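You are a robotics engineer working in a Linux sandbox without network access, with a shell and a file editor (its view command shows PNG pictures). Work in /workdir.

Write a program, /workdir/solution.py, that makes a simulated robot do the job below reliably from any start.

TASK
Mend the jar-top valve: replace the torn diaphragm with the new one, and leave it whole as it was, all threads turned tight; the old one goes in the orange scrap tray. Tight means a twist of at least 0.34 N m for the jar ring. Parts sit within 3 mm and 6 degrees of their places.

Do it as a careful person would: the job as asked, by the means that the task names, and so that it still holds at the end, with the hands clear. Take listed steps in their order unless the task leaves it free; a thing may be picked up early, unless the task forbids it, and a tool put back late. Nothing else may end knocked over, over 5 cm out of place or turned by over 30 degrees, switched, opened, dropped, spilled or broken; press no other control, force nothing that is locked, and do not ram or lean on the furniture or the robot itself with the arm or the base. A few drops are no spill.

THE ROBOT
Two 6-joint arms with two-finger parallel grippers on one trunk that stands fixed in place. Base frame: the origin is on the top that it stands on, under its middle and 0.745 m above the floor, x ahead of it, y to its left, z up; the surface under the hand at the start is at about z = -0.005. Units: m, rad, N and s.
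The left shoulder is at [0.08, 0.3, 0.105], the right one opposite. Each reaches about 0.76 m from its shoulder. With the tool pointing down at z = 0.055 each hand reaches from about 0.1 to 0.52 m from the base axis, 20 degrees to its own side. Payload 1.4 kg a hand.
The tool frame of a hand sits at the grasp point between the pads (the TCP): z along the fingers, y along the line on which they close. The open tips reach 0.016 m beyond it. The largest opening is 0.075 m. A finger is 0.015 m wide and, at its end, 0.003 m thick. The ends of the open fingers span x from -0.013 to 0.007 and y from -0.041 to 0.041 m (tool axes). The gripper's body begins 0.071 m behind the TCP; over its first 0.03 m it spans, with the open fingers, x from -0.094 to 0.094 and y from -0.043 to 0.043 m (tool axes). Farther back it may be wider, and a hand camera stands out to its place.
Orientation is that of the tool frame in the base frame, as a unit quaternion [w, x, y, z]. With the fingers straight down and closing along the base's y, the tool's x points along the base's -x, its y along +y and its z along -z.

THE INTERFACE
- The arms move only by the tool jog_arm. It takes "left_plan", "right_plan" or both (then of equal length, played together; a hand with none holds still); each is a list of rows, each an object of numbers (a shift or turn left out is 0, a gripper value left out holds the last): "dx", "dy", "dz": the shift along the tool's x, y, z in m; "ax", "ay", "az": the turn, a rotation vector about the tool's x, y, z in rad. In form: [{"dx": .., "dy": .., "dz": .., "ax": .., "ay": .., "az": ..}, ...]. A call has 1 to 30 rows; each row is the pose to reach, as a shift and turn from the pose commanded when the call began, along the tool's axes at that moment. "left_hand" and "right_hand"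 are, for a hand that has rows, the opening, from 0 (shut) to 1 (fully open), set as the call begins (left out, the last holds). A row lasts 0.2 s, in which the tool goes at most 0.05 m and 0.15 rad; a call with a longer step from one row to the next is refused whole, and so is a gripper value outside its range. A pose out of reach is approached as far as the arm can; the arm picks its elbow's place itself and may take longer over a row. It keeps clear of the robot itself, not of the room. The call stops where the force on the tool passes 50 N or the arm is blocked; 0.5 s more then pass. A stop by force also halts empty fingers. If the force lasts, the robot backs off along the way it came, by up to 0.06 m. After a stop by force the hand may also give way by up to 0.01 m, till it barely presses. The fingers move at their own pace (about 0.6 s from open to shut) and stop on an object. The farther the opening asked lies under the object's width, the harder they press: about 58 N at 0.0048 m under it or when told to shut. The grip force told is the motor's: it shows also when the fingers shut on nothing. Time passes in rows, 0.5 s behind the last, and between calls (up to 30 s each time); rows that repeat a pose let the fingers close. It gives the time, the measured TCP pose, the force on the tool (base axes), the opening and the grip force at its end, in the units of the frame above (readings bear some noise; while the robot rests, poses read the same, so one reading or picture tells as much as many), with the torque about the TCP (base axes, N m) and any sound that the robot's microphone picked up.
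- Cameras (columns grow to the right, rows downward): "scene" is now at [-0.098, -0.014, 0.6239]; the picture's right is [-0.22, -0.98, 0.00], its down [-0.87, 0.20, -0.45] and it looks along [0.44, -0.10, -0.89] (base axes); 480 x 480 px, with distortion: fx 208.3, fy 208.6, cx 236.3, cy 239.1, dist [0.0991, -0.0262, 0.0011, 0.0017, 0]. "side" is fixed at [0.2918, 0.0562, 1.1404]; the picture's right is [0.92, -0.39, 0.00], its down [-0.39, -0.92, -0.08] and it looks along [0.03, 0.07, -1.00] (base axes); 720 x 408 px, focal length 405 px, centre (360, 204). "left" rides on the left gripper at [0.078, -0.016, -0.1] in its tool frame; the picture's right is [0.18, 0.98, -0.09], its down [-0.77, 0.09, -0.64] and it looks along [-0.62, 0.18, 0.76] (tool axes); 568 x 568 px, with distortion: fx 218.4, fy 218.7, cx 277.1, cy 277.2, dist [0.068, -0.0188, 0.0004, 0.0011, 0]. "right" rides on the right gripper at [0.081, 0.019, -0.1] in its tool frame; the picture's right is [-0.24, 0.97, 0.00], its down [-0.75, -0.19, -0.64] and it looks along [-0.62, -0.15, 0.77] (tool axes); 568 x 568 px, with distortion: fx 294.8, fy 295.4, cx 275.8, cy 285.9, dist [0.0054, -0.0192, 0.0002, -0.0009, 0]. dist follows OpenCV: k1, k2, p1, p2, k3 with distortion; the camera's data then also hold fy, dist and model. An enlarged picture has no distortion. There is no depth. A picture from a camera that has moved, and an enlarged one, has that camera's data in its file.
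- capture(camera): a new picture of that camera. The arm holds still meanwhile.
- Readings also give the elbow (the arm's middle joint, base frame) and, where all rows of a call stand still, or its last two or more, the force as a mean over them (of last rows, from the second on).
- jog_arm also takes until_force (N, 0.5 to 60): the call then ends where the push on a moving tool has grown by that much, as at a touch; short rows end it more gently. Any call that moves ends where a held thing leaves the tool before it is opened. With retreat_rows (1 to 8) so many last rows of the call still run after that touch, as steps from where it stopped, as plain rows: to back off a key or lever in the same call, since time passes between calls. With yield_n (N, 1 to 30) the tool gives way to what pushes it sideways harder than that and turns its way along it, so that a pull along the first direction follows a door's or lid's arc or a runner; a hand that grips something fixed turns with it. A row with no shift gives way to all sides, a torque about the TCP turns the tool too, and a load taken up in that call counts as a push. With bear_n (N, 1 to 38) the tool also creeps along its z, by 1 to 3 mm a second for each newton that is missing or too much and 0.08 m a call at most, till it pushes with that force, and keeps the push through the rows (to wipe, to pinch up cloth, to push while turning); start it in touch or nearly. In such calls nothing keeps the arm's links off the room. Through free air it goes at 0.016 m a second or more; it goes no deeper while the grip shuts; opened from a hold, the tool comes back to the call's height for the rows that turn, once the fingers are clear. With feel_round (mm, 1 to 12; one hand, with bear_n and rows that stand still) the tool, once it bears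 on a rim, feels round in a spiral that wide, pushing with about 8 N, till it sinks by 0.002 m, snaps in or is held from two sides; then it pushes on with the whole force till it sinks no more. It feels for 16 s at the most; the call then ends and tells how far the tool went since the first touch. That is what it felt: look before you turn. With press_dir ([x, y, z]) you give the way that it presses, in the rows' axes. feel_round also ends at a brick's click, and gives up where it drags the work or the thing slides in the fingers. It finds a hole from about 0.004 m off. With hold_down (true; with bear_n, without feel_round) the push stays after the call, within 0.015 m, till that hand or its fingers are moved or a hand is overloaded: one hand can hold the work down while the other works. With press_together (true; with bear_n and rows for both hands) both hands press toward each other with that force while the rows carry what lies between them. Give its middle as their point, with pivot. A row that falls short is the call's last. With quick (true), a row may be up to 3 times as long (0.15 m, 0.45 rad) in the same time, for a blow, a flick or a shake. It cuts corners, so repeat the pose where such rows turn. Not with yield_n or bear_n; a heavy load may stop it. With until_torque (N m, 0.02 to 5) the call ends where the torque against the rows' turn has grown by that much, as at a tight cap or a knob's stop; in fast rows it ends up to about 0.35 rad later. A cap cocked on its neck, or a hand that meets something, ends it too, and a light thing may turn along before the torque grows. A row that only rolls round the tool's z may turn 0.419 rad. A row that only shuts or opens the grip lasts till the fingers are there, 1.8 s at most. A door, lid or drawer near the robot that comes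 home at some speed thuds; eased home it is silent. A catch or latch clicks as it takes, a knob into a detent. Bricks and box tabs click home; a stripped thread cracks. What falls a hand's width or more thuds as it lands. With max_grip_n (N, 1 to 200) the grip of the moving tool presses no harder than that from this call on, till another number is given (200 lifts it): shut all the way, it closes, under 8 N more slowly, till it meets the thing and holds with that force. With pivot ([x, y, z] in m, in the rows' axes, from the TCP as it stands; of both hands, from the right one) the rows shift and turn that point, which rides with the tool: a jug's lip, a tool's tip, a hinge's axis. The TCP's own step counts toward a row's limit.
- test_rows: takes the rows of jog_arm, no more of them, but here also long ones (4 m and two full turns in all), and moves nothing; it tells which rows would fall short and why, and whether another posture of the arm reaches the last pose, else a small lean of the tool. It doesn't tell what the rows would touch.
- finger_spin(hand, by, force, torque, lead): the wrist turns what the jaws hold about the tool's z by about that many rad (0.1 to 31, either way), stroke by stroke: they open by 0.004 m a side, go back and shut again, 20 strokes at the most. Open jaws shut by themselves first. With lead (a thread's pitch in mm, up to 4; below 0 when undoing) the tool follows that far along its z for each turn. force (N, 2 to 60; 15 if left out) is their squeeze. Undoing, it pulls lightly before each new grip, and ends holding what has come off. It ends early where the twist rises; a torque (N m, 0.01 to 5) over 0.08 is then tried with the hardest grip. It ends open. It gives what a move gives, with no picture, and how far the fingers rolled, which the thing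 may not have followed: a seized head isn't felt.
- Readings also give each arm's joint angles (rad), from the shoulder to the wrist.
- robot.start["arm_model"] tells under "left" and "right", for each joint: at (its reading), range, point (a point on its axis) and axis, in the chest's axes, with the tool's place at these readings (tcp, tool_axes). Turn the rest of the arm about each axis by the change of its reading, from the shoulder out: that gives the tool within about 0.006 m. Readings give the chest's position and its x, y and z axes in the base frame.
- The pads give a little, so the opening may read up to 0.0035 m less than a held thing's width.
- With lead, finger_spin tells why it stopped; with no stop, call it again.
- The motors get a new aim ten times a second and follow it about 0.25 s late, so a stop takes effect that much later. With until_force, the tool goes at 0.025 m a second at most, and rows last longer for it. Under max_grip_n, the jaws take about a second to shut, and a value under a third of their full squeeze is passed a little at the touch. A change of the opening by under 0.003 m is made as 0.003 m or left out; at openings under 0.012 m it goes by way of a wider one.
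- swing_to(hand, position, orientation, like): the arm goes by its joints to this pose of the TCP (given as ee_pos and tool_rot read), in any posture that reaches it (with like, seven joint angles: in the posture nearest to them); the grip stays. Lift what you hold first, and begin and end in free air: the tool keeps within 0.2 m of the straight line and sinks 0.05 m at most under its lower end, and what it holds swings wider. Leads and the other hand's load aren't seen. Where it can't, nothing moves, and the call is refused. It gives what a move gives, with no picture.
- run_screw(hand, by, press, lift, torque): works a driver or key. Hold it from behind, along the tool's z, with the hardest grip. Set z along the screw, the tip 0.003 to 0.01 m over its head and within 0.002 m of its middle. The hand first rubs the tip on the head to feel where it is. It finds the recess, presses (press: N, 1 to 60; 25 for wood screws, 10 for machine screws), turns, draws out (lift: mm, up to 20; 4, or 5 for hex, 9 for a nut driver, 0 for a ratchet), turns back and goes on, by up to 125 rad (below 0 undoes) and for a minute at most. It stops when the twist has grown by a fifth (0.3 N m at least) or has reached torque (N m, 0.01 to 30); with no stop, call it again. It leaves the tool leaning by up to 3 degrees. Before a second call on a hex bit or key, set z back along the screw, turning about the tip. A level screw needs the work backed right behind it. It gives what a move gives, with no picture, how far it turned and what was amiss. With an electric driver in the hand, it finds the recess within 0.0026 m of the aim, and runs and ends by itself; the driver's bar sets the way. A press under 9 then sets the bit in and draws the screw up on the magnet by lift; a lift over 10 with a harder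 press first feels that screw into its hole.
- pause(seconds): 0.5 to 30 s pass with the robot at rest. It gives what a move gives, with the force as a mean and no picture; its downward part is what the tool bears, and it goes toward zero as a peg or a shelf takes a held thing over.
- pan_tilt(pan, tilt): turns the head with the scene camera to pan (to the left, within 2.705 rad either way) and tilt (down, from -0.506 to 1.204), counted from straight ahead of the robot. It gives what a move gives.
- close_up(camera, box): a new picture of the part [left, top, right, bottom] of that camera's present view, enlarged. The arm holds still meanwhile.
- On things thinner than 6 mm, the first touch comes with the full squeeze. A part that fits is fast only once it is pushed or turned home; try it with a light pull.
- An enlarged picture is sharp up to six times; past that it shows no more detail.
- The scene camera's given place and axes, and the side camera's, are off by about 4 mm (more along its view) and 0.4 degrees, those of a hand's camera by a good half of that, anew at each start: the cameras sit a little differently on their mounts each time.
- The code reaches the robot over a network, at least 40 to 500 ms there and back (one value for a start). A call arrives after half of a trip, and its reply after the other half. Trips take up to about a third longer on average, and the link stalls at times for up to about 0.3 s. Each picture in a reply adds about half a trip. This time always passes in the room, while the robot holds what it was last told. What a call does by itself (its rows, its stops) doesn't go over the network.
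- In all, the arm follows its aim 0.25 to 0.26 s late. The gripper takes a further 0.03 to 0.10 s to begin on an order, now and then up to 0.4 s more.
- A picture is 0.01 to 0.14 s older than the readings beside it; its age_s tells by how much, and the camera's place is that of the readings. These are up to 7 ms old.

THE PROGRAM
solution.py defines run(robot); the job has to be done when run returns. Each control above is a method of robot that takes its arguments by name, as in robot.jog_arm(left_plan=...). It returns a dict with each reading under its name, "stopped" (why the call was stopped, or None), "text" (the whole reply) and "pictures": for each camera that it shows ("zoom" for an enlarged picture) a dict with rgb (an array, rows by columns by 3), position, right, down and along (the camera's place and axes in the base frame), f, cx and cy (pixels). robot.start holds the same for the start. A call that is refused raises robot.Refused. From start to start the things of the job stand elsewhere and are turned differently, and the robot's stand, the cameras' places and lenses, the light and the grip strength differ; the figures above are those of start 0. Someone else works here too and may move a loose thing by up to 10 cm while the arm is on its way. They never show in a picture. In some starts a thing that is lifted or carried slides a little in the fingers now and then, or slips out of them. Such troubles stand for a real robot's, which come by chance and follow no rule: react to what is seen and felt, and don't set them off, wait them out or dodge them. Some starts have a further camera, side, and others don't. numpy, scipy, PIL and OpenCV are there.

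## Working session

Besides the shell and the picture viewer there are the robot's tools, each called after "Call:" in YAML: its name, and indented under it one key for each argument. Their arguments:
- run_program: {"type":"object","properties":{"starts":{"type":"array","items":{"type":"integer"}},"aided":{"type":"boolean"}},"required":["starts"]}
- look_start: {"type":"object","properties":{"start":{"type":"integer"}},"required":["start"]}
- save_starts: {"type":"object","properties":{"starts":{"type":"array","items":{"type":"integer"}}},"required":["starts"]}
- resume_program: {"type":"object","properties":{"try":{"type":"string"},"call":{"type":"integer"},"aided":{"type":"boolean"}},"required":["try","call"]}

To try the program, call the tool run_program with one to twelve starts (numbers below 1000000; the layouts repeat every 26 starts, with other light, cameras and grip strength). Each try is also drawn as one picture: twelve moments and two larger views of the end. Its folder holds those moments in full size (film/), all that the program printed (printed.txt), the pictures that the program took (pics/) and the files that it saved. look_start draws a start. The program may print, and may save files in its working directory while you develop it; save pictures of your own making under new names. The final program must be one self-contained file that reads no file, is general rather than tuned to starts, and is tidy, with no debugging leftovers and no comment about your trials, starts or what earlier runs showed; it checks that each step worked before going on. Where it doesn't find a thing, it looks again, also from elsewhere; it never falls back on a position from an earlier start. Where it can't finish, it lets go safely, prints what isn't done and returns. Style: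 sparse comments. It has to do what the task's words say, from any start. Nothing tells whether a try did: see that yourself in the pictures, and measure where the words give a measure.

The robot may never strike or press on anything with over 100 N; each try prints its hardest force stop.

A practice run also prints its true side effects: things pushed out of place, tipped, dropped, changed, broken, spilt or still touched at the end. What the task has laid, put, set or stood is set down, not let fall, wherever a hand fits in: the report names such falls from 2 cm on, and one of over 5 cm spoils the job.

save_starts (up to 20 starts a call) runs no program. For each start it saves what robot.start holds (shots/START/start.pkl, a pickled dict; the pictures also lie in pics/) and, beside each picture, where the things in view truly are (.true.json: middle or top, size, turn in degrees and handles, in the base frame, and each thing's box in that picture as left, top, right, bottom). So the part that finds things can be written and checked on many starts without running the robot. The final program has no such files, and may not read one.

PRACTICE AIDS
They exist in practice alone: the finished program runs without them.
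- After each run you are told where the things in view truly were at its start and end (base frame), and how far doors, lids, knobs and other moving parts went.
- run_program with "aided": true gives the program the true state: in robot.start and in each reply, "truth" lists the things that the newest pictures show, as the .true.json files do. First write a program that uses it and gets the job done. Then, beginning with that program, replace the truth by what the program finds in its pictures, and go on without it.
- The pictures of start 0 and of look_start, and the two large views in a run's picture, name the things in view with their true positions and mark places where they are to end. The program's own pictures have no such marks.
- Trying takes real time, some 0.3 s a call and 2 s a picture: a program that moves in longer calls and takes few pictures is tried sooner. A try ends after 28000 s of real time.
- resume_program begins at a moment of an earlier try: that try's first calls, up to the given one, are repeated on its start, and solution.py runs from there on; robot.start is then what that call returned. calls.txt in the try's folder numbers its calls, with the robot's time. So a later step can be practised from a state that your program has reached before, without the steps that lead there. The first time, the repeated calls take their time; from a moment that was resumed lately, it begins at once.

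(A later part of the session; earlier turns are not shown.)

```bash
cd /workdir && cat src/a_geom.py src/b_view.py src/c_shapes.py src/d_locate.py
```

```text
"""Replace the diaphragm of a jar-top valve.

The valve is taken apart (ring, bonnet, spring, torn diaphragm) and built up again round the
new diaphragm. The arms' readings are too coarse for that, so each grasp and each insertion is
steered by fitting the known outlines of the parts and of the valve's plate to hand pictures.
"""
from dataclasses import dataclass, replace
from itertools import product

import cv2
import numpy as np
from scipy import ndimage
from scipy.optimize import least_squares
from scipy.spatial import ConvexHull
from scipy.spatial.transform import Rotation

MM = 0.001
UP = np.array([0.0, 0.0, 1.0])
DOWN = np.diag([-1.0, 1.0, -1.0])


class Trouble(Exception):
    """A step did not work."""


# ---------------------------------------------------------------- poses

def rexp(v):
    return cv2.Rodrigues(np.asarray(v, float))[0]


def rlog(R):
    return Rotation.from_matrix(R).as_rotvec()


def rz(angle):
    return rexp([0.0, 0.0, angle])


def unit(v):
    return v / np.maximum(np.linalg.norm(v, axis=-1, keepdims=True), 1e-12)


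def norm(v):
    return np.linalg.norm(v, axis=-1)


def wrap(angle):
    return (angle + np.pi) % (2 * np.pi) - np.pi


def pose(R=np.eye(3), p=(0, 0, 0)):
    T = np.eye(4)
    T[:3, :3], T[:3, 3] = R, p
    return T


def inv(T):
    return pose(T[:3, :3].T, -T[:3, :3].T @ T[:3, 3])


def apply(T, X):
    return np.asarray(X) @ T[:3, :3].T + T[:3, 3]


def moved(T, shift=(0, 0, 0), turn=(0, 0, 0)):
    """T shifted and turned about its own origin, both along the outer frame's axes."""
    return pose(rexp(turn) @ T[:3, :3], T[:3, 3] + shift)


def gap(A, B):
    """The shift and the turn that take A to B."""
    return B[:3, 3] - A[:3, 3], rlog(B[:3, :3] @ A[:3, :3].T)


def between(A, B, step, turn):
    """Poses from after A up to B, no farther apart than step and turn."""
    shift, swivel = gap(A, B)
    count = int(max(norm(shift) / step, norm(swivel) / turn)) + 1
    return [moved(A, shift * i / count, swivel * i / count) for i in range(1, count + 1)]


def about(point, turn):
    """The motion that turns about an axis through point."""
    R = rexp(turn)
    return pose(R, point - R @ point)


def swing(a, b):
    """The least turn that takes the direction a to b."""
    axis = np.cross(a, b)
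    return unit(axis) * np.arctan2(norm(axis), a @ b)


def lean(T):
    return np.arccos(np.clip(T[2, 2], -1, 1))


def tilted(R, tilt):
    """R, turned by the least that makes its z lean by tilt."""
    axis = unit(np.cross(UP, R[:, 2] + 1e-6 * R[:, 0]))
    return rexp(axis * (tilt - lean(R))) @ R


# ---------------------------------------------------------------- pictures

RED, GREEN, BLUE = range(3)


class View:
    """A picture with its lens, the pose T of its camera and the mask of what the robot hides in it."""

    def __init__(self, picture):
        self.rgb = np.asarray(picture["rgb"], np.float32)
        self.height, self.width = self.rgb.shape[:2]
        u, _, vt = np.linalg.svd(np.array([picture[k] for k in ("right", "down", "along")]).T)
        self.T = pose(u @ vt, picture["position"])
        self.f = np.array([picture["f"], picture.get("fy", picture["f"])], float)
        self.c = np.array([picture["cx"], picture["cy"]], float) - 0.5
        self.dist = np.array(picture.get("dist", np.zeros(5)), float)
        self.hidden = np.zeros(self.rgb.shape[:2], bool)

    @property
    def eye(self):
        return self.T[:3, 3]

    def depth(self, X):
        return (np.asarray(X) - self.eye) @ self.T[:3, 2]

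    def project(self, X):
        C = (np.asarray(X) - self.eye) @ self.T[:3, :3]
        x, y = np.moveaxis(C[..., :2] / np.maximum(C[..., 2:], 0.005), -1, 0)
        k1, k2, p1, p2, k3 = self.dist
        r2 = np.minimum(x * x + y * y, 3.0)
        k = 1 + r2 * (k1 + r2 * (k2 + r2 * k3))
        xy = np.stack([x * k + 2 * p1 * x * y + p2 * (r2 + 2 * x * x),
                       y * k + 2 * p2 * x * y + p1 * (r2 + 2 * y * y)], -1)
        return np.clip(xy * self.f + self.c, -1e4, 1e4)

    def rays(self, uv):
        xy = ((np.asarray(uv, float) - self.c) / self.f).reshape(-1, 1, 2)
        xy = cv2.undistortPoints(xy, np.eye(3), self.dist)[:, 0]
        rays = unit(np.c_[xy, np.ones(len(xy))]) @ self.T[:3, :3].T
        return rays.reshape(np.shape(uv)[:-1] + (3,))

    def at_height(self, uv, z):
        rays = self.rays(uv)
        return self.eye + rays * ((z - self.eye[2]) / np.minimum(rays[..., 2:], -0.02))

    def tint(self, over=RED, under=BLUE):
        """One colour over another, as a logarithm."""
        image = cv2.GaussianBlur(self.rgb, (0, 0), 0.8) + 12
        return np.log(image[..., over] / image[..., under])

    def inside(self, uv, margin=2):
        return ((uv >= margin) & (uv <= np.array([self.width, self.height]) - 1 - margin)).all(-1)

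    def shows(self, uv):
        return self.inside(uv, 4) & (sample(self.hidden, uv) < 0.5)

    def fill(self, hulls, grow=0):
        """The mask of the convex hulls of these sets of points."""
        mask = np.zeros((self.height, self.width), np.uint8)
        for X in hulls:
            X = X[self.depth(X) > 0.01]
            if len(X) > 2:
                cv2.fillConvexPoly(mask, cv2.convexHull(np.round(self.project(X)).astype(np.int32)), 1)
        return cv2.dilate(mask, disc(grow)) > 0


def disc(radius):
    return cv2.getStructuringElement(cv2.MORPH_ELLIPSE, (2 * int(radius) + 1,) * 2)


def sample(image, uv):
    flat = np.asarray(uv, np.float32).reshape(-1, 2)
    grid = np.resize(flat, (len(flat) // 1024 + 1, 1024, 2))
    out = cv2.remap(np.asarray(image, np.float32), grid, None, cv2.INTER_LINEAR, borderMode=cv2.BORDER_REPLICATE)
    return out.reshape((-1,) + image.shape[2:])[:len(flat)].reshape(np.shape(uv)[:-1] + image.shape[2:])


def edge_strength(view, uv, normal, reach, blur):
    """How strongly the picture shows an edge across each normal, for offsets within +-reach."""
    image = cv2.GaussianBlur(view.rgb, (0, 0), blur)
    steps = np.arange(-reach - 1, reach + 2)
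    along = normal[:, ::-1] * [1, -1]
    spots = (uv[:, None, None] + steps[:, None, None] * normal[:, None, None]
             + np.array([-2.0, 0.0, 2.0])[:, None] * along[:, None, None])
    colour = sample(image, spots)
    across = norm((colour[:, 2:] - colour[:, :-2]).mean(2))
    askew = norm(colour[:, 1:-1, 2] - colour[:, 1:-1, 0]) / 2
    return across, (across - 1.5 * askew) / np.sqrt(colour[:, 1:-1].mean((2, 3)) + 20)


def edge_peaks(view, uv, normal, reach, count=5):
    """Offsets and weights of the strongest edges on each normal."""
    across, strength = edge_strength(view, uv, normal, reach + 1, 0.9)
    a, b, c = across[:, :-2], across[:, 1:-1], across[:, 2:]
    strength = np.where((b >= a) & (b > c), np.maximum(strength[:, 1:-1] - 0.15, 0), 0)
    offset = np.arange(-reach, reach + 1) + np.clip((a - c) / (2 * np.minimum(a - 2 * b + c, -1e-6)), -1, 1)
    best = np.argsort(-strength, 1)[:, :count]
    strength = np.take_along_axis(strength, best, 1)
    return np.take_along_axis(offset, best, 1), strength / (strength + 0.4)


def on_screen(view, X, tangent):
    uv = view.project(X)
    return uv, unit(view.project(X + 1e-4 * tangent) - uv)[..., ::-1] * [1, -1]


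def fit_edges(view, outline, x, spread, reaches):
    """Refine x until outline(x) = (points, tangents, visible) lies on the picture's edges.

    x keeps near zero by about spread. Gives x and the share of the outline that was found.
    """
    x, spread = np.array(x, float), np.asarray(spread, float)
    found = 0.0
    for reach in reaches:
        X, tangent, seen = outline(x, True)
        uv, normal = on_screen(view, X, tangent)
        seen = seen & view.shows(uv)
        if seen.sum() < 20:
            return x, 0.0
        uv, normal = uv[seen], normal[seen]
        offset, weight = edge_peaks(view, uv, normal, reach)
        J = np.stack([((view.project(outline(x + d, False)[0][seen]) - uv) * normal).sum(1) * 100
                      for d in np.diag(spread) / 100], 1)
        step = np.zeros(len(x))
        for width in np.geomspace(reach / 2, max(reach / 6, 0.7), 8):
            miss = offset - (J @ step)[:, None]
            w = weight * np.exp(-0.5 * (miss / width) ** 2)
            share = w.max(1)
            aim = (w ** 3 * offset).sum(1) / ((w ** 3).sum(1) + 1e-30)
            A = J.T * (share * 0.15 / width ** 2)
            step = np.linalg.solve(A @ J + np.eye(len(x)), A @ aim - x / spread)
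        x += step * spread
        found = share.sum() / (len(share) + 10)
    return x, found


# ---------------------------------------------------------------- shapes (mm, at nominal size)

class Lathe:
    """A turned solid: its closed profile and its visible rims, both as (radius, height)."""

    def __init__(self, profile, rims=None, frame=np.eye(4)):
        self.profile, self.frame = np.array(profile, float), frame
        self.rims = [(r, z) for r, z in profile if r] if rims is None else rims
        self.radius, self.top = self.profile.max(0)
        self.low = self.profile[:, 1].min() - 2
        solid = np.zeros((int(4 * (self.top - self.low)) + 8, int(4 * self.radius) + 8), np.uint8)
        cv2.fillPoly(solid, [np.round(4 * (self.profile - [0, self.low])).astype(np.int32)], 1)
        self.solid = cv2.erode(solid, disc(2)) > 0

    def outline(self, eye):
        eye = apply(inv(self.frame), eye)
        points, tangents = [], []
        for r, z in self.rims:
            X = circle(r, z, int(20 + 2 * round(r)))
            points.append(X)
            tangents.append(np.cross(UP, X) / r)
        for (r0, z0), (r1, z1) in zip(self.profile, self.profile[1:]):
            if z1 - z0 > 4 and r0 == r1 > 0:
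                z = np.linspace(z0 + 1, z1 - 1, int(np.clip(round(z1 - z0) // 2, 3, 8)))
                for side in (-1, 1):
                    a = np.arctan2(eye[1], eye[0]) + side * np.arccos(min(1, r0 / (norm(eye[:2]) + 1e-9)))
                    points.append([r0 * np.cos(a), r0 * np.sin(a), 0] + z[:, None] * UP)
                    tangents.append(np.tile(UP, (len(z), 1)))
        return apply(self.frame, np.vstack(points)), np.vstack(tangents) @ self.frame[:3, :3].T

    def holds(self, X):
        X = apply(inv(self.frame), X)
        row = np.clip(np.round(4 * (X[..., 2] - self.low)), 0, self.solid.shape[0] - 1)
        column = np.minimum(np.round(4 * np.hypot(X[..., 0], X[..., 1])), self.solid.shape[1] - 1)
        return self.solid[row.astype(int), column.astype(int)]

    def hulls(self):
        return [apply(self.frame, np.vstack([circle(r0, z0), circle(r1, z1)]))
                for (r0, z0), (r1, z1) in zip(self.profile, self.profile[1:]) if z1 > z0]


class Coil:
    """A right-handed coil spring with a flat half turn at each end."""

    def __init__(self, mean_radius, wire, top, turns):
        self.top, self.radius, self.wire = top, mean_radius + wire, wire
        t = np.linspace(0, turns, 139)
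        z = np.interp(t, [0.5, turns - 0.5], [wire, top - wire])
        self.line = np.c_[mean_radius * np.cos(2 * np.pi * t), mean_radius * np.sin(2 * np.pi * t), z]

    def outline(self, eye):
        return self.line, unit(np.gradient(self.line, axis=0))

    def holds(self, X):
        return np.zeros(X.shape[:-1], bool)

    def hulls(self):
        return [np.vstack([circle(self.radius, 0), circle(self.radius, self.top)])]


class Fixture:
    """The valve's body and pipes on their plate; the origin is on the bench, under the valve's axis."""

    top, radius, thickness = 61.5, 100.0, 7.15

    def __init__(self):
        self.corners = rectangle(-101.0, 100.3, -45.0, 45.2, self.thickness)
        label = rectangle(-61.15, 60.45, -42.15, -29.7, self.thickness)
        lines = [np.linspace(a, b, int(norm(b - a) / pitch) + 4)[1:-1]
                 for loop, pitch in ((self.corners, 3), (label, 5)) for a, b in zip(loop, np.roll(loop, -1, 0))]
        self.lines = np.vstack(lines), np.vstack([unit(np.gradient(X, axis=0)) for X in lines])
        pipe = [(0, 20), (12.9, 20), (12.9, 41.2), (18, 41.2), (17.9, 58), (12.9, 58), (12.9, 70.8),
                (14.5, 70.8), (14.5, 82.8), (12.9, 82.8), (12.9, 90.8), (0, 90.8)]
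        self.solids = [Lathe(pipe, [pipe[7], pipe[8], pipe[10]], pose(rexp([0, way, 0]), [-0.35, 0.1, 27.75]))
                       for way in (-np.pi / 2, np.pi / 2)]
        self.solids.append(Lathe([(0, 7), (25, 7), (25.5, self.top), (23.5, self.top), (23.5, 53), (18, 53),
                                  (18, 45), (0, 45)], []))

    def outline(self, eye):
        return [np.vstack(rows) for rows in zip(self.lines, *(s.outline(eye) for s in self.solids[:2]))]

    def holds(self, X):
        return np.any([s.holds(X) for s in self.solids], 0)

    def hulls(self):
        plate = np.vstack([self.corners, self.corners * [1, 1, 0]])
        return [plate] + [np.vstack(s.hulls()) for s in self.solids]


def rectangle(x0, x1, y0, y1, z):
    return np.array([[x0, y0, z], [x1, y0, z], [x1, y1, z], [x0, y1, z]], float)


def circle(r, z, count=24):
    a = np.linspace(0, 2 * np.pi, count, endpoint=False)
    return np.c_[r * np.cos(a), r * np.sin(a), np.full(count, z)]


class Thing:
    """A shape at the pose T; scale is metres per nominal millimetre."""

    def __init__(self, shape, T, scale):
        self.shape, self.T, self.scale = shape, T, scale

    def at(self, T):
        return Thing(self.shape, T, self.scale)

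    def world(self, X):
        return apply(self.T, np.asarray(X) * self.scale)

    def local(self, X):
        return apply(inv(self.T), X) / self.scale

    def point(self, height):
        return self.world(height * UP)

    @property
    def middle(self):
        return self.point(self.shape.top / 2)

    @property
    def size(self):
        """The radius of a ball round the middle that holds it."""
        return np.hypot(self.shape.radius, self.shape.top / 2) * self.scale

    def nudged(self, x):
        """Shifted by x[:3], then tilted by x[3:5] and spun by x[5] about its own middle and axes."""
        R = self.T[:3, :3] @ rexp([x[3], x[4], 0]) @ rz(x[5])
        return self.at(pose(R, self.middle + x[:3] - R[:, 2] * self.shape.top / 2 * self.scale))

    def flipped(self):
        return self.nudged([0, 0, 0, np.pi, 0, 0])

    def hulls(self):
        return [self.world(X) for X in self.shape.hulls()]

    def heights(self):
        return np.vstack(self.hulls())[:, 2]

    def hides(self, X, eye):
        X, eye = self.local(X), self.local(eye)
        way = np.r_[0.7:8:0.7, 8:130:2.0]
        return self.shape.holds(X[:, None] + unit(eye - X)[:, None] * way[:, None]).any(1)

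    def outline(self, eye, others=None):
        """Points and tangents of the edges; with others (things in the way), also which are visible."""
        X, tangent = self.shape.outline(self.local(eye))
        X = self.world(X)
        seen = None if others is None else ~np.any([t.hides(X, eye) for t in (self, *others)], 0)
        return X, tangent @ self.T[:3, :3].T, seen


@dataclass(eq=False)
class Part:
    """A part of the valve and how it is handled; lengths are nominal millimetres, tilts degrees."""

    name: str
    shape: object
    seat: float          # the height of its underside when it is in its place,
    gate: float          # where it meets what guides it,
    clear: float         # and where it is free of all below it
    grips: tuple         # (up to which tilt, height, width, newtons)
    rests: tuple         # the tilts at which it can lie
    frees: tuple         # the tilts at which it may be let go
    enough: float = 0.2  # the least fit that counts as seeing it
    play: float = 0.5    # how closely it is lined up
    thread: float = 0    # how far it is screwed down from where it comes to rest
    tints: tuple = ()    # (colour, least, most) for the logarithm of red over that colour

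    @property
    def rest(self):
        return self.seat + self.thread

    def grip(self, thing):
        return next(grip for most, *grip in self.grips if np.degrees(lean(thing.T)) <= most)

    @property
    def force(self):
        return min(grip[-1] for grip in self.grips)


FIXTURE = Fixture()
RING = Part("jar ring",
            Lathe([(26, 0), (29, 0), (29, 17.3), (26.4, 20.3), (18.65, 20.3), (18.65, 15.8), (26, 15.8)]),
            seat=49.5, gate=63, clear=111, grips=((180, 13.5, 58.3, 55),), rests=(0, 90, 180),
            frees=(0, 20, 40, 90, 98, 180), thread=6.5)
BONNET = Part("bonnet",
              Lathe([(0, 0), (22.2, 0), (22.2, 9), (17.65, 9), (17.65, 20), (15.1, 25.1), (12.1, 25.1), (12.4, 32),
                     (12.4, 46.35), (12.1, 52.4), (10, 54.5), (0, 54.5)]),
              seat=56.2, gate=62, clear=77, grips=((60, 39, 24.3, 35), (115, 44, 24.3, 35), (180, 4.5, 44.4, 35)),
              rests=(0, 103, 180), frees=(0, 12, 24, 103, 135))
SPRING = Part("spring", Coil(8.45, 0.8, 20, 6),
              seat=56.2, gate=71, clear=71, grips=((180, 12, 18.3, 15),), rests=(0, 90), frees=(0, 12, 22, 90),
              enough=0.33, play=1.0)
TORN = Part("torn diaphragm",
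            Lathe([(0, 0), (12.2, 0), (12.2, 6), (22, 6), (22, 8.3), (6.55, 8.3), (6.55, 21.6), (5.1, 23.1),
                   (0, 23.1)]),
            seat=47.7, gate=56, clear=62, grips=((115, 17.5, 13, 25), (180, 7, 44, 5)), rests=(0, 36, 140, 180),
            frees=(0, 18, 36, 60, 140), tints=((BLUE, 0.1, 0.8), (GREEN, -0.1, 0.45)))
NEW = replace(TORN, name="new diaphragm", tints=((GREEN, 0.45, np.inf),))


# ---------------------------------------------------------------- finding a shape near a guess

def line_field(view, wire=None):
    """Per pixel, the doubled direction across the edge there, or across a bright wire of that radius."""
    if wire is None:
        image = np.sqrt(cv2.GaussianBlur(view.rgb, (0, 0), 1.0) + 20)
        gx, gy = cv2.Sobel(image, -1, 1, 0), cv2.Sobel(image, -1, 0, 1)
        field = np.dstack([(gx * gx - gy * gy).sum(2), 2 * (gx * gy).sum(2)])
        return field / (norm(field)[..., None] + 1.5)
    blur = max(0.8 * wire, 0.8)
    image = cv2.GaussianBlur(np.log(view.rgb[..., :2].mean(2) + 20), (0, 0), blur) * np.float32(blur ** 2 / 4)
    field = np.dstack([cv2.Sobel(image, -1, 0, 2) - cv2.Sobel(image, -1, 2, 0), -2 * cv2.Sobel(image, -1, 1, 1)])
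    return field / (norm(field)[..., None] + 0.06)


def agreement(field, uv, normal):
    seen, (a, b) = sample(field, uv), np.moveaxis(normal, -1, 0)
    return seen[..., 0] * (a * a - b * b) + seen[..., 1] * 2 * a * b


def envelope_match(edges, uv, wire):
    """For each set of points on a wire: how well edges run round the whole of it, and none farther out."""
    outward = np.float32(circle(1, 0, 40)[:, :2])
    rim = np.take_along_axis(uv, (outward @ np.float32(uv).swapaxes(1, 2)).argmax(2)[..., None], 1)
    bands = agreement(edges, rim + outward * wire * np.reshape([0.85, 1.5, 1.9, 2.5, 3.5], (-1, 1, 1, 1)), outward)
    return bands[0].mean(1) - np.maximum(bands[1:], 0).mean((0, 2))


def search(view, thing, spread, others, steps):
    """Anneal a cloud of nudges of thing, in steps of so many mm, to where its lines match the picture best."""
    X, tangent, seen = thing.outline(view.eye, others)
    keep = np.flatnonzero(seen)[::seen.sum() // 140 + 1]
    if len(keep) < 15:
        return np.zeros(6), 0.0
    R, coil = thing.T[:3, :3], isinstance(thing.shape, Coil)
    X, tangent = (X[keep] - thing.middle) @ R, tangent[keep] @ R
    shown = np.float32(~view.hidden)
    shown[[0, -1]] = shown[:, [0, -1]] = 0
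    pixels = view.f[0] * thing.scale / view.depth(thing.middle)
    sharp = line_field(view) * shown[..., None]
    wires = line_field(view, thing.shape.wire * pixels) * shown[..., None] if coil else None
    levers = np.array([1, 1, 1, thing.size, thing.size, thing.size / (10 if coil else 1)])
    rng = np.random.default_rng(0)
    x = np.vstack([np.zeros(6), rng.normal(size=(2000, 6)) * spread])
    for step in steps:
        turns = R @ (Rotation.from_rotvec(x[:, 3:] * [1, 1, 0]) * Rotation.from_rotvec(x[:, 3:] * UP)).as_matrix()
        points = X @ turns.swapaxes(1, 2) + (thing.middle + x[:, :3])[:, None]
        uv, normal = on_screen(view, points, tangent @ turns.swapaxes(1, 2))
        edges = cv2.GaussianBlur(sharp, (0, 0), max(0.6 * step * pixels, 0.12 * pixels, 0.5))
        match = agreement(wires if coil else edges, uv, normal).mean(1)
        if coil:
            # Seen end on, all turns would score on one ring.
            match += envelope_match(edges, uv, thing.shape.wire * pixels)
            match *= np.minimum(0.65 + norm(np.cross(turns[:, :, 2], unit(thing.middle - view.eye))), 1)
        match /= sample(shown, uv).mean(1) + 0.3
        order = np.argsort(-match / (1 + 0.015 * ((x / spread) ** 2).sum(1)))[:int(8 + 30 * min(step, 1))]
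        best, score = x[order], match[order[0]]
        stride = np.minimum(spread / 2, step * MM / levers)
        x = np.vstack([best, rng.choice(best, 500) + rng.normal(size=(500, 6)) * stride * rng.random((500, 1))])
    return best[0], score


def quality(fit):
    return fit[1]


def likeliest(fits):
    """The first fit, unless another one is clearly better."""
    best = max(fits, key=quality)
    return best if quality(best) > quality(fits[0]) + 0.04 else fits[0]


def locate(view, thing, sideways, upward, tilt, others=(), spin=1e-4, roughly=False):
    """The thing where the picture shows it, within about these spreads of its pose, and how well it fits."""
    spread = np.array([sideways, sideways, upward, tilt, tilt, spin])
    if view.depth(thing.middle) < 0.03:
        return thing, 0.0
    pixels = view.f[0] * MM / view.depth(thing.middle)
    doubt = max(sideways, upward, tilt * thing.size) / MM
    x = np.zeros(6)
    if isinstance(thing.shape, Coil):
        # One picture does not tell a coil's distance, so it may only shift the way that is more in doubt.
        spread[[2] if sideways > upward else [0, 1]], spread[5] = 0.0002, 20
        x, found = search(view, thing, spread, others, np.geomspace(max(doubt / 3, 1.2), 0.15, 9))
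        return thing.nudged(x), found
    if roughly or doubt * pixels > 4:
        x, found = search(view, thing, spread, others, np.geomspace(max(doubt / 3, 1), 2 / pixels, 5))
    if not roughly:
        x, found = fit_edges(view, lambda x, check: thing.nudged(x).outline(view.eye, others if check else None),
                             x, spread, (10, 6, 4, 3) if pixels > 2.5 else (6, 4, 2))
    return thing.nudged(x), found


def judged(view, fit, others, reach):
    """A fit that began from a wild guess, scored anew so that each spot of the picture counts once."""
    thing, found = fit
    if isinstance(thing.shape, Coil):
        return (thing.flipped() if lean(thing.T) > np.pi / 2 else thing), 0.85 * found
    X, tangent, seen = thing.outline(view.eye, others)
    uv = view.project(X)
    seen &= view.shows(uv)
    spots = np.round(uv[seen] * view.depth(thing.middle) / view.f[0] / 0.002)
    keep = np.flatnonzero(seen)[np.unique(spots, axis=0, return_index=True)[1]]
    found = fit_edges(view, lambda x, _: (X[keep] + x, tangent[keep], True), np.zeros(3), [1e-4] * 3, [reach])[1]
    return thing, found * min(len(keep) / (0.3 * len(X)), 1)
```

```bash
cd /workdir && cat src/e_arm.py src/g_plan.py
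```

```text
# ---------------------------------------------------------------- the arms

# A finger's edge as its camera sees it, with y counted from the pad.
FINGER = MM * np.array([[-53.7, 0, -55], [-19.2, 0, -0.9], [-4.4, 0, 15.8], [6.6, 0, 15.7], [6.6, 2.85, 15.7],
                        [6.5, 6, -2], [9, 19.8, -48]])
FINGER_ROOT = MM * rectangle(-75, 10, 0, 26, -62)
PALM = MM * np.vstack([rectangle(-94, 14, -50, 50, z) for z in (-60, -100)])
PAD = MM * np.array([0.0, 0.0, 9.0])
# Balls (x, y, z, radius) that stand for a finger and for the rest of the hand.
FINGER_BALLS = MM * np.array([[5, 1.5, 14.3, 2], [-3, 1.5, 14.3, 2], [4, 3, -2, 4], [-16, 3, -2, 4], [1, 7, -25, 9],
                              [-29, 7, -25, 9], [-2, 11, -53, 16], [-42, 11, -53, 16], [-81, 11, -61, 17]])
HAND_BALLS = MM * np.array([[x, y, -90, 26] for x in (-10, -45, -75) for y in (-25, 25)]
                           + [[-44, 0, -135, 36], [-44, 0, -175, 40]])
# The give of each joint, in rad per metre of the hand's lever about it.
SAG = np.array([0, 0.039, 0.02, 0.08, 0, 0])
BIAS_LIMIT = np.array([0.012] * 3 + [0.08] * 3)
OPEN = 0.075
FELL_SHORT = "an arm fell short"


def angle_about(axis, a, b):
    return np.arctan2(np.linalg.det([axis, a, b]), a @ b - (a @ axis) * (b @ axis))


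class Chain:
    """An arm's kinematics: a turntable, three parallel hinges and two wrist axes that cross."""

    def __init__(self, model, chest):
        used = norm(np.array(model["axis"])) > 0.5
        self.axes = unit(np.array(model["axis"])[used]) @ chest[:3, :3].T
        self.points = apply(chest, np.array(model["point"])[used])
        self.limits = np.array(model["range"])[used] - np.array(model["at"])[used, None]
        self.home = chest @ pose(Rotation.from_matrix(np.array(model["tool_axes"]).T).as_matrix(), model["tcp"])
        self.wrist = self.points[5] + self.axes[5] * ((self.points[4] - self.points[5]) @ self.axes[5])

    def joint(self, i, angle):
        R = rexp(self.axes[i] * angle)
        return pose(R, self.points[i] - R @ self.points[i])

    def links(self, q):
        links = [np.eye(4)]
        for i, angle in enumerate(q):
            links.append(links[-1] @ self.joint(i, angle))
        return links[1:]

    def tool(self, q):
        return self.links(q)[-1] @ self.home

    def solve(self, T):
        a, p = self.axes, self.points
        M = T @ inv(self.home)
        turn = angle_about(a[0], self.wrist - p[0], apply(M, self.wrist) - p[0])
        M = self.joint(0, -turn) @ M
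        pitch = angle_about(a[1], a[5], M[:3, :3] @ a[5])
        hinges = rexp(a[1] * pitch)
        R = hinges.T @ M[:3, :3]
        yaw = angle_about(a[4], a[5], R @ a[5])
        roll = angle_about(a[5], a[4], rexp(-a[4] * yaw) @ R @ a[4])
        reach = apply(M, self.wrist) + hinges @ (p[3] - self.wrist) - p[1]
        upper, fore = p[2] - p[1], p[3] - p[2]
        bend = (reach @ reach - upper @ upper - fore @ fore) / (2 * norm(upper) * norm(fore))
        elbow = np.arccos(np.clip(bend, -1, 1)) - angle_about(a[1], upper, fore)
        shoulder = angle_about(a[1], upper + rexp(a[1] * elbow) @ fore, reach)
        return np.array([turn, shoulder, elbow, wrap(pitch - shoulder - elbow), yaw, roll])

    def room(self, q):
        """How far the joints are from their limits, and the elbow from being stretched out."""
        return min((q - self.limits[:, 0] - [0, 0, 0.25, 0, 0, 0]).min(), (self.limits[:, 1] - q).min())

    def sag(self, q):
        links = self.links(q)
        hand = apply(links[-1] @ self.home, HAND_BALLS[:, :3].mean(0))
        return SAG * [np.linalg.det([L[:3, :3] @ a, hand - apply(L, p), -UP])
                      for L, a, p in zip(links, self.axes, self.points)]


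class Link:
    """The robot's calls and its newest readings."""

    def __init__(self, robot):
        self.robot, self.now = robot, dict(robot.start)
        self.lenses = {name: View(picture) for name, picture in robot.start["pictures"].items()}

    def call(self, name, **arguments):
        try:
            reply = getattr(self.robot, name)(**arguments)
        except self.robot.Refused as refusal:
            raise Trouble(f"{name} was refused: {refusal}") from None
        self.now.update(reply)
        return reply

    def capture(self, camera):
        picture = self.call("capture", camera=camera)["pictures"][camera]
        self.lenses[camera] = View(picture)
        return View(picture)

    def close_up(self, camera, point, radius):
        lens = self.lenses[camera]
        half = lens.f[0] * radius * norm(point - lens.eye) / max(lens.depth(point), 0.03) ** 2
        half = int(np.clip(half, lens.width / 13, lens.width / 2 - 1))
        u, v = np.clip(lens.project(point), half, [lens.width - half, lens.height - half])
        box = [int(u) - half, int(v) - half, int(u) + half, int(v) + half]
        return View(self.call("close_up", camera=camera, box=box)["pictures"]["zoom"])


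class Arm:
    """One arm, moved in true poses: its readings are corrected by joint offsets and a shift."""

    def __init__(self, link, side):
        self.link, self.side = link, side
        chest = pose(np.array(link.now["chest axes"]).T, link.now["chest position"])
        self.chain = Chain(link.now["arm_model"][side], chest)
        self.base = self.chain.points[0] * [1, 1, 0]
        self.mount = inv(self.reading) @ link.lenses[side].T
        self.errors, self.calibrated = np.zeros(9), False
        self.resync()

    def read(self, name):
        return self.link.now[f"{self.side}_{name}"]

    @property
    def reading(self):
        w, x, y, z = self.read("tool_rot")
        return pose(Rotation.from_quat([x, y, z, w]).as_matrix(), self.read("ee_pos"))

    @property
    def tool(self):
        return self.true(self.reading, self.errors)

    @property
    def width(self):
        return self.read("grip_width")

    def true(self, reading, errors):
        q = self.chain.solve(reading)
        change = self.chain.tool(q + errors[:6] + self.chain.sag(q)) @ inv(self.chain.tool(q))
        return moved(change @ reading, errors[6:])

    def correct(self, errors):
        self.aim, self.errors = self.true(self.as_read(self.aim), errors), errors

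    def joints(self, T):
        q = self.chain.solve(moved(T, -self.errors[6:]))
        return q, q - self.errors[:6] - self.chain.sag(q - self.errors[:6])

    def as_read(self, T):
        true, read = self.joints(T)
        return self.chain.tool(read) @ inv(self.chain.tool(true)) @ moved(T, -self.errors[6:])

    def reaches(self, T, margin=0.02):
        return self.chain.room(self.chain.solve(moved(T, -self.errors[6:])) - self.errors[:6]) > margin

    def azimuth(self, point):
        return np.arctan2(point[1] - self.base[1], point[0] - self.base[0])

    def eased(self, T, pivot=PAD, most=0.5):
        """T, leaning outward about a point of the tool by as little as the arm needs to get there."""
        point = apply(T, pivot)
        axis = unit(np.cross(point - self.base, UP))
        for angle in np.arange(0, most, 0.03):
            leaning = about(point, axis * angle) @ T
            if self.reaches(leaning):
                return leaning
        return T

    def balls(self, T, width):
        """Balls (x, y, z, radius) that cover the hand at T, the wrist and the forearm."""
        fingers = [(FINGER_BALLS + [0, width / 2, 0, 0]) * [1, side, 1, 1] for side in (-1, 1)]
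        balls = np.vstack([*fingers, HAND_BALLS, np.r_[self.mount[:3, 3], 0.024]])
        balls[:, :3] = apply(T, balls[:, :3])
        links = self.chain.links(self.chain.solve(moved(T, -self.errors[6:])))
        elbow, hinge, motor = (apply(links[i], self.chain.points[i]) + self.errors[6:] for i in (2, 3, 4))
        arm = np.vstack([np.linspace(elbow, hinge, 4), motor])
        return np.vstack([balls, np.c_[arm, np.full(len(arm), 0.05)]])

    def own_room(self, balls):
        """How far the hand is from where the robot would stop it short of its own shoulder and upper arm."""
        shoulder = self.base + rz(self.azimuth(balls[-1])) @ [0.02, 0, 0.105]
        spine = np.vstack([np.linspace(self.base, shoulder, 6), np.linspace(shoulder, balls[-5, :3], 12)])
        return (norm(balls[:-5, None, :3] - spine) - balls[:-5, 3:]).min() - 0.048

    def hulls(self, T=None):
        """The hulls of the hand, the forearm and the upper arm, as they stand or with the tool at T."""
        balls = self.balls(self.tool if T is None else T, self.width)
        groups = balls[:-5], balls[-5:], np.vstack([balls[-5], np.r_[self.chain.points[1], 0.05]])
        spokes = np.vstack([circle(1, 0, 8), UP, -UP])
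        return [(group[:, None, :3] + group[:, None, 3:] * spokes).reshape(-1, 3) for group in groups]

    def fingers(self, tool):
        """The hulls of what the camera sees of its own hand."""
        finger = np.vstack([FINGER, FINGER_ROOT]) + [0, self.width / 2, 0]
        return [apply(tool, X) for X in (finger, finger * [1, -1, 1], PALM)]

    def resync(self):
        """After a stop, the robot commands the pose that it read; the hand then hangs a little lower."""
        reading = self.reading
        self.bias = np.r_[0, 0, 0, 0.022 * unit(np.cross(reading[:3, 3] - self.base, UP))]
        self.command, self.aim = moved(reading, self.bias[:3], self.bias[3:]), self.tool

    def follow(self, poses, width=None, **options):
        """Play one row for each pose. Tells why the robot stopped early, if it did."""
        poses = [T for A, B in zip([self.aim] + poses, poses) for T in between(A, B, 0.035, 0.135)]
        for first in range(0, len(poses), 30):
            some = poses[first:first + 30]
            commands = [moved(self.as_read(T), self.bias[:3], self.bias[3:]) for T in some]
            rows = [dict(zip(("dx", "dy", "dz", "ax", "ay", "az"), map(float, np.r_[S[:3, 3], rlog(S[:3, :3])])))
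                    for S in inv(self.command) @ commands]
            if width is not None:
                options[f"{self.side}_hand"] = float(np.clip(width / OPEN, 0, 1))
            reply = self.link.call("jog_arm", **{f"{self.side}_plan": rows}, **options)
            self.command, self.aim = commands[-1], some[-1]
            if reply["stopped"] or "out of reach" in reply["text"]:
                self.resync()
            if reply["stopped"] or norm(gap(self.aim, some[-1])[0]) > 0.02:
                return reply["stopped"] or FELL_SHORT
        return None

    def go(self, poses, **options):
        """Follow poses to their end; where the robot will not go on, come back the same way."""
        way = [self.aim] + poses
        stopped = self.follow(poses, **options)
        if stopped == FELL_SHORT:
            reached = np.argmin([norm(gap(self.aim, T)[0]) for T in way])
            self.follow(way[:max(reached, 1)][::-1])
        if stopped:
            raise Trouble(stopped)

    def move(self, goal, step=0.008, turn=0.08, **options):
        self.go(between(self.aim, goal, step, turn), **options)

    def settle(self, goal, within=0.0005, step=0.008, **options):
        """Move to goal through free air, and make up for what the soft joints fall short by."""
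        self.move(goal, step, **options)
        for _ in range(4):
            shift, turn = gap(self.tool, goal)
            if norm(shift * [1, 1, 0.3]) < within and norm(turn) < 20 * within:
                break
            self.bias = np.clip(self.bias + np.r_[shift * [1, 1, 0.6], 0.7 * turn], -BIAS_LIMIT, BIAS_LIMIT)
            self.move(goal)

    def grip(self, force):
        self.go([self.aim] * 6, width=0, max_grip_n=force)

    def open(self, width):
        self.follow([self.aim] * 4, width=width)

    def look(self, point=None, radius=None):
        """A picture, enlarged round point if that is given; its mask hidden covers the hand."""
        tool = self.tool
        self.link.lenses[self.side].T = tool @ self.mount
        view = self.link.capture(self.side) if point is None else self.link.close_up(self.side, point, radius)
        view.T = tool @ self.mount
        view.hidden = view.fill(self.fingers(tool), 2 + view.f[0] / 300)
        return view

    def find_mount(self):
        """Tell from the fingers' edges where the camera really sits on the hand."""
        view, tool = self.look(apply(self.tool, PAD), 0.056), self.tool
        view.hidden[:] = False
        edge = np.vstack([np.linspace(a, b, 22)[1:-1] for a, b in zip(FINGER, FINGER[1:])]) + [0, self.width / 2, 0]
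        way = np.repeat(unit(np.diff(FINGER, axis=0)), 20, 0)
        edge, way = (np.vstack([X, X * [1, -1, 1]]) for X in (edge, way))
        shift, found = fit_edges(view, lambda x, _: (apply(tool, edge + x), way @ tool[:3, :3].T, True),
                                 np.zeros(3), [0.0025] * 3, (30, 15, 8, 4, 3))
        if found > 0.3:
            self.mount = moved(self.mount, -shift)
        return found > 0.3


# ---------------------------------------------------------------- choosing poses and ways

HEADINGS = np.radians(np.arange(0, 360, 15))
PITCHES = (0, -0.2, 0.2, -0.4, 0.4, -0.6, 0.6, -0.75, 0.75)
# The robot keeps clear of its mast by the poses that it reads, not by the true ones.
KEEP_OUT = Obstacles(mast(0.055, 0.034))


def pointing(point, R, floor):
    """The tool's pose with these axes that has the middle of the pads at point, or as low as the floor lets it."""
    T = pose(R, point - R @ PAD)
    return moved(T, UP * max(floor + 0.002 - apply(T, FINGER[2:4])[:, 2].min(), 0))


class Planner:
    """Judges poses of one arm, opened to width, among obstacles. load is a thing in the tool's frame."""

    def __init__(self, bench, arm, width, but=(), load=None, ahead=False):
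        self.bench, self.arm, self.width, self.obstacles = bench, arm, width, bench.obstacles(arm, but, ahead)
        self.load = np.zeros((0, 3)) if load is None else np.vstack(load.hulls())[::2]

    def room(self, T):
        """How far hand and load keep from the obstacles, and from the bench."""
        own = self.arm.balls(T, self.width)
        balls = np.vstack([own, np.c_[apply(T, self.load), np.zeros(len(self.load))]])
        room = min(self.obstacles.room(balls), self.arm.own_room(own), self.bench.edge_room(own) + 0.01)
        if norm(T[:2, 3]) < 0.25:
            read = self.arm.as_read(T)
            room = min(room, KEEP_OUT.room(self.arm.balls(read, self.width)))
        return room, (balls[:, 2] - balls[:, 3]).min() - BENCH

    def cost(self, T, least_room=0.0):
        """Low for an easy posture with room round it, infinite where the hand cannot come down to T."""
        above = moved(T, 0.012 * UP)
        if not (self.arm.reaches(T, 0.03) and self.arm.reaches(above, 0.03)):
            return np.inf
        room, height = self.room(T)
        room = min(room, self.room(moved(T, 0.04 * UP))[0])
        if room < least_room or height < 0:
            return np.inf
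        q = self.arm.joints(above)[1]
        strains = [0.03 - room, 0.2 - self.arm.chain.room(q), norm((T[:3, 3] - self.arm.base)[:2]) - 0.42]
        return 0.3 * q[5] ** 2 + np.maximum(strains, 0) @ [60, 6, 40]

    def ranked(self, poses, extra=lambda T: 0):
        costs = [(self.cost(T) + extra(T), T) for T in poses]
        return sorted((pair for pair in costs if np.isfinite(pair[0])), key=lambda pair: pair[0])

    def polar(self, T):
        azimuth = self.arm.azimuth(T[:3, 3])
        return np.r_[norm((T[:3, 3] - self.arm.base)[:2]), azimuth, rlog(rz(-azimuth) @ T[:3, :3] @ DOWN)]

    def unpolar(self, c, z):
        return pose(rz(c[1]) @ rexp(c[2:]) @ DOWN, self.arm.base + rz(c[1]) @ [c[0], 0, z])

    def lowest(self, c, floor, margin):
        """The lowest height at which the hand can pass with these polar coordinates."""
        z = floor - self.room(self.unpolar(c, 0))[1]
        while z < 0.24:
            T = self.arm.eased(self.unpolar(c, z))
            room = self.room(T)[0]
            if room > margin:
                return z if self.arm.reaches(T, 0) else np.inf
            z += max(margin - room, 0.008)
        return np.inf

    def route(self, goal, floor):
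        """Poses from the arm's aim to goal that keep floor above the bench and rise over what is in the way."""
        start = self.arm.aim
        a, b = self.polar(start), self.polar(goal)
        detours = [np.r_[radius, p[1], q[2:]] for radius in (a[0], b[0], 0.165) for p in (a, b) for q in (a, b)]
        for margin, via in product((0.008, 0.0, -0.008), [(a + b) / 2] + detours):
            legs = [np.linspace(p, q, int(norm((q - p) * [60, 22, 8, 8, 8])) + 2) for p, q in ((a, via), (via, b))]
            way = np.vstack([legs[0][:-1], legs[1]])
            heights = []
            for c in way:
                heights.append(self.lowest(c, floor, margin))
                if heights[-1] == np.inf:
                    break
            else:
                heights[0], heights[-1] = max(heights[0], start[2, 3]), max(heights[-1], goal[2, 3])
                apart = abs(np.subtract.outer(*[np.arange(len(way))] * 2))
                heights = (heights - 0.015 * np.maximum(apart - 2, 0)).max(1)
                corners = [start] + [self.unpolar(c, z) for c, z in zip(way, heights)] + [goal]
                poses = []
                for i, (A, B) in enumerate(zip(corners, corners[1:])):
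                    poses += between(A, B, 0.02, 0.13) + [B] * 2 * (i in (0, len(way) - 1))
                return [self.arm.eased(T) for T in poses]
        raise Trouble(f"there is no free way for the {self.arm.side} arm")
```

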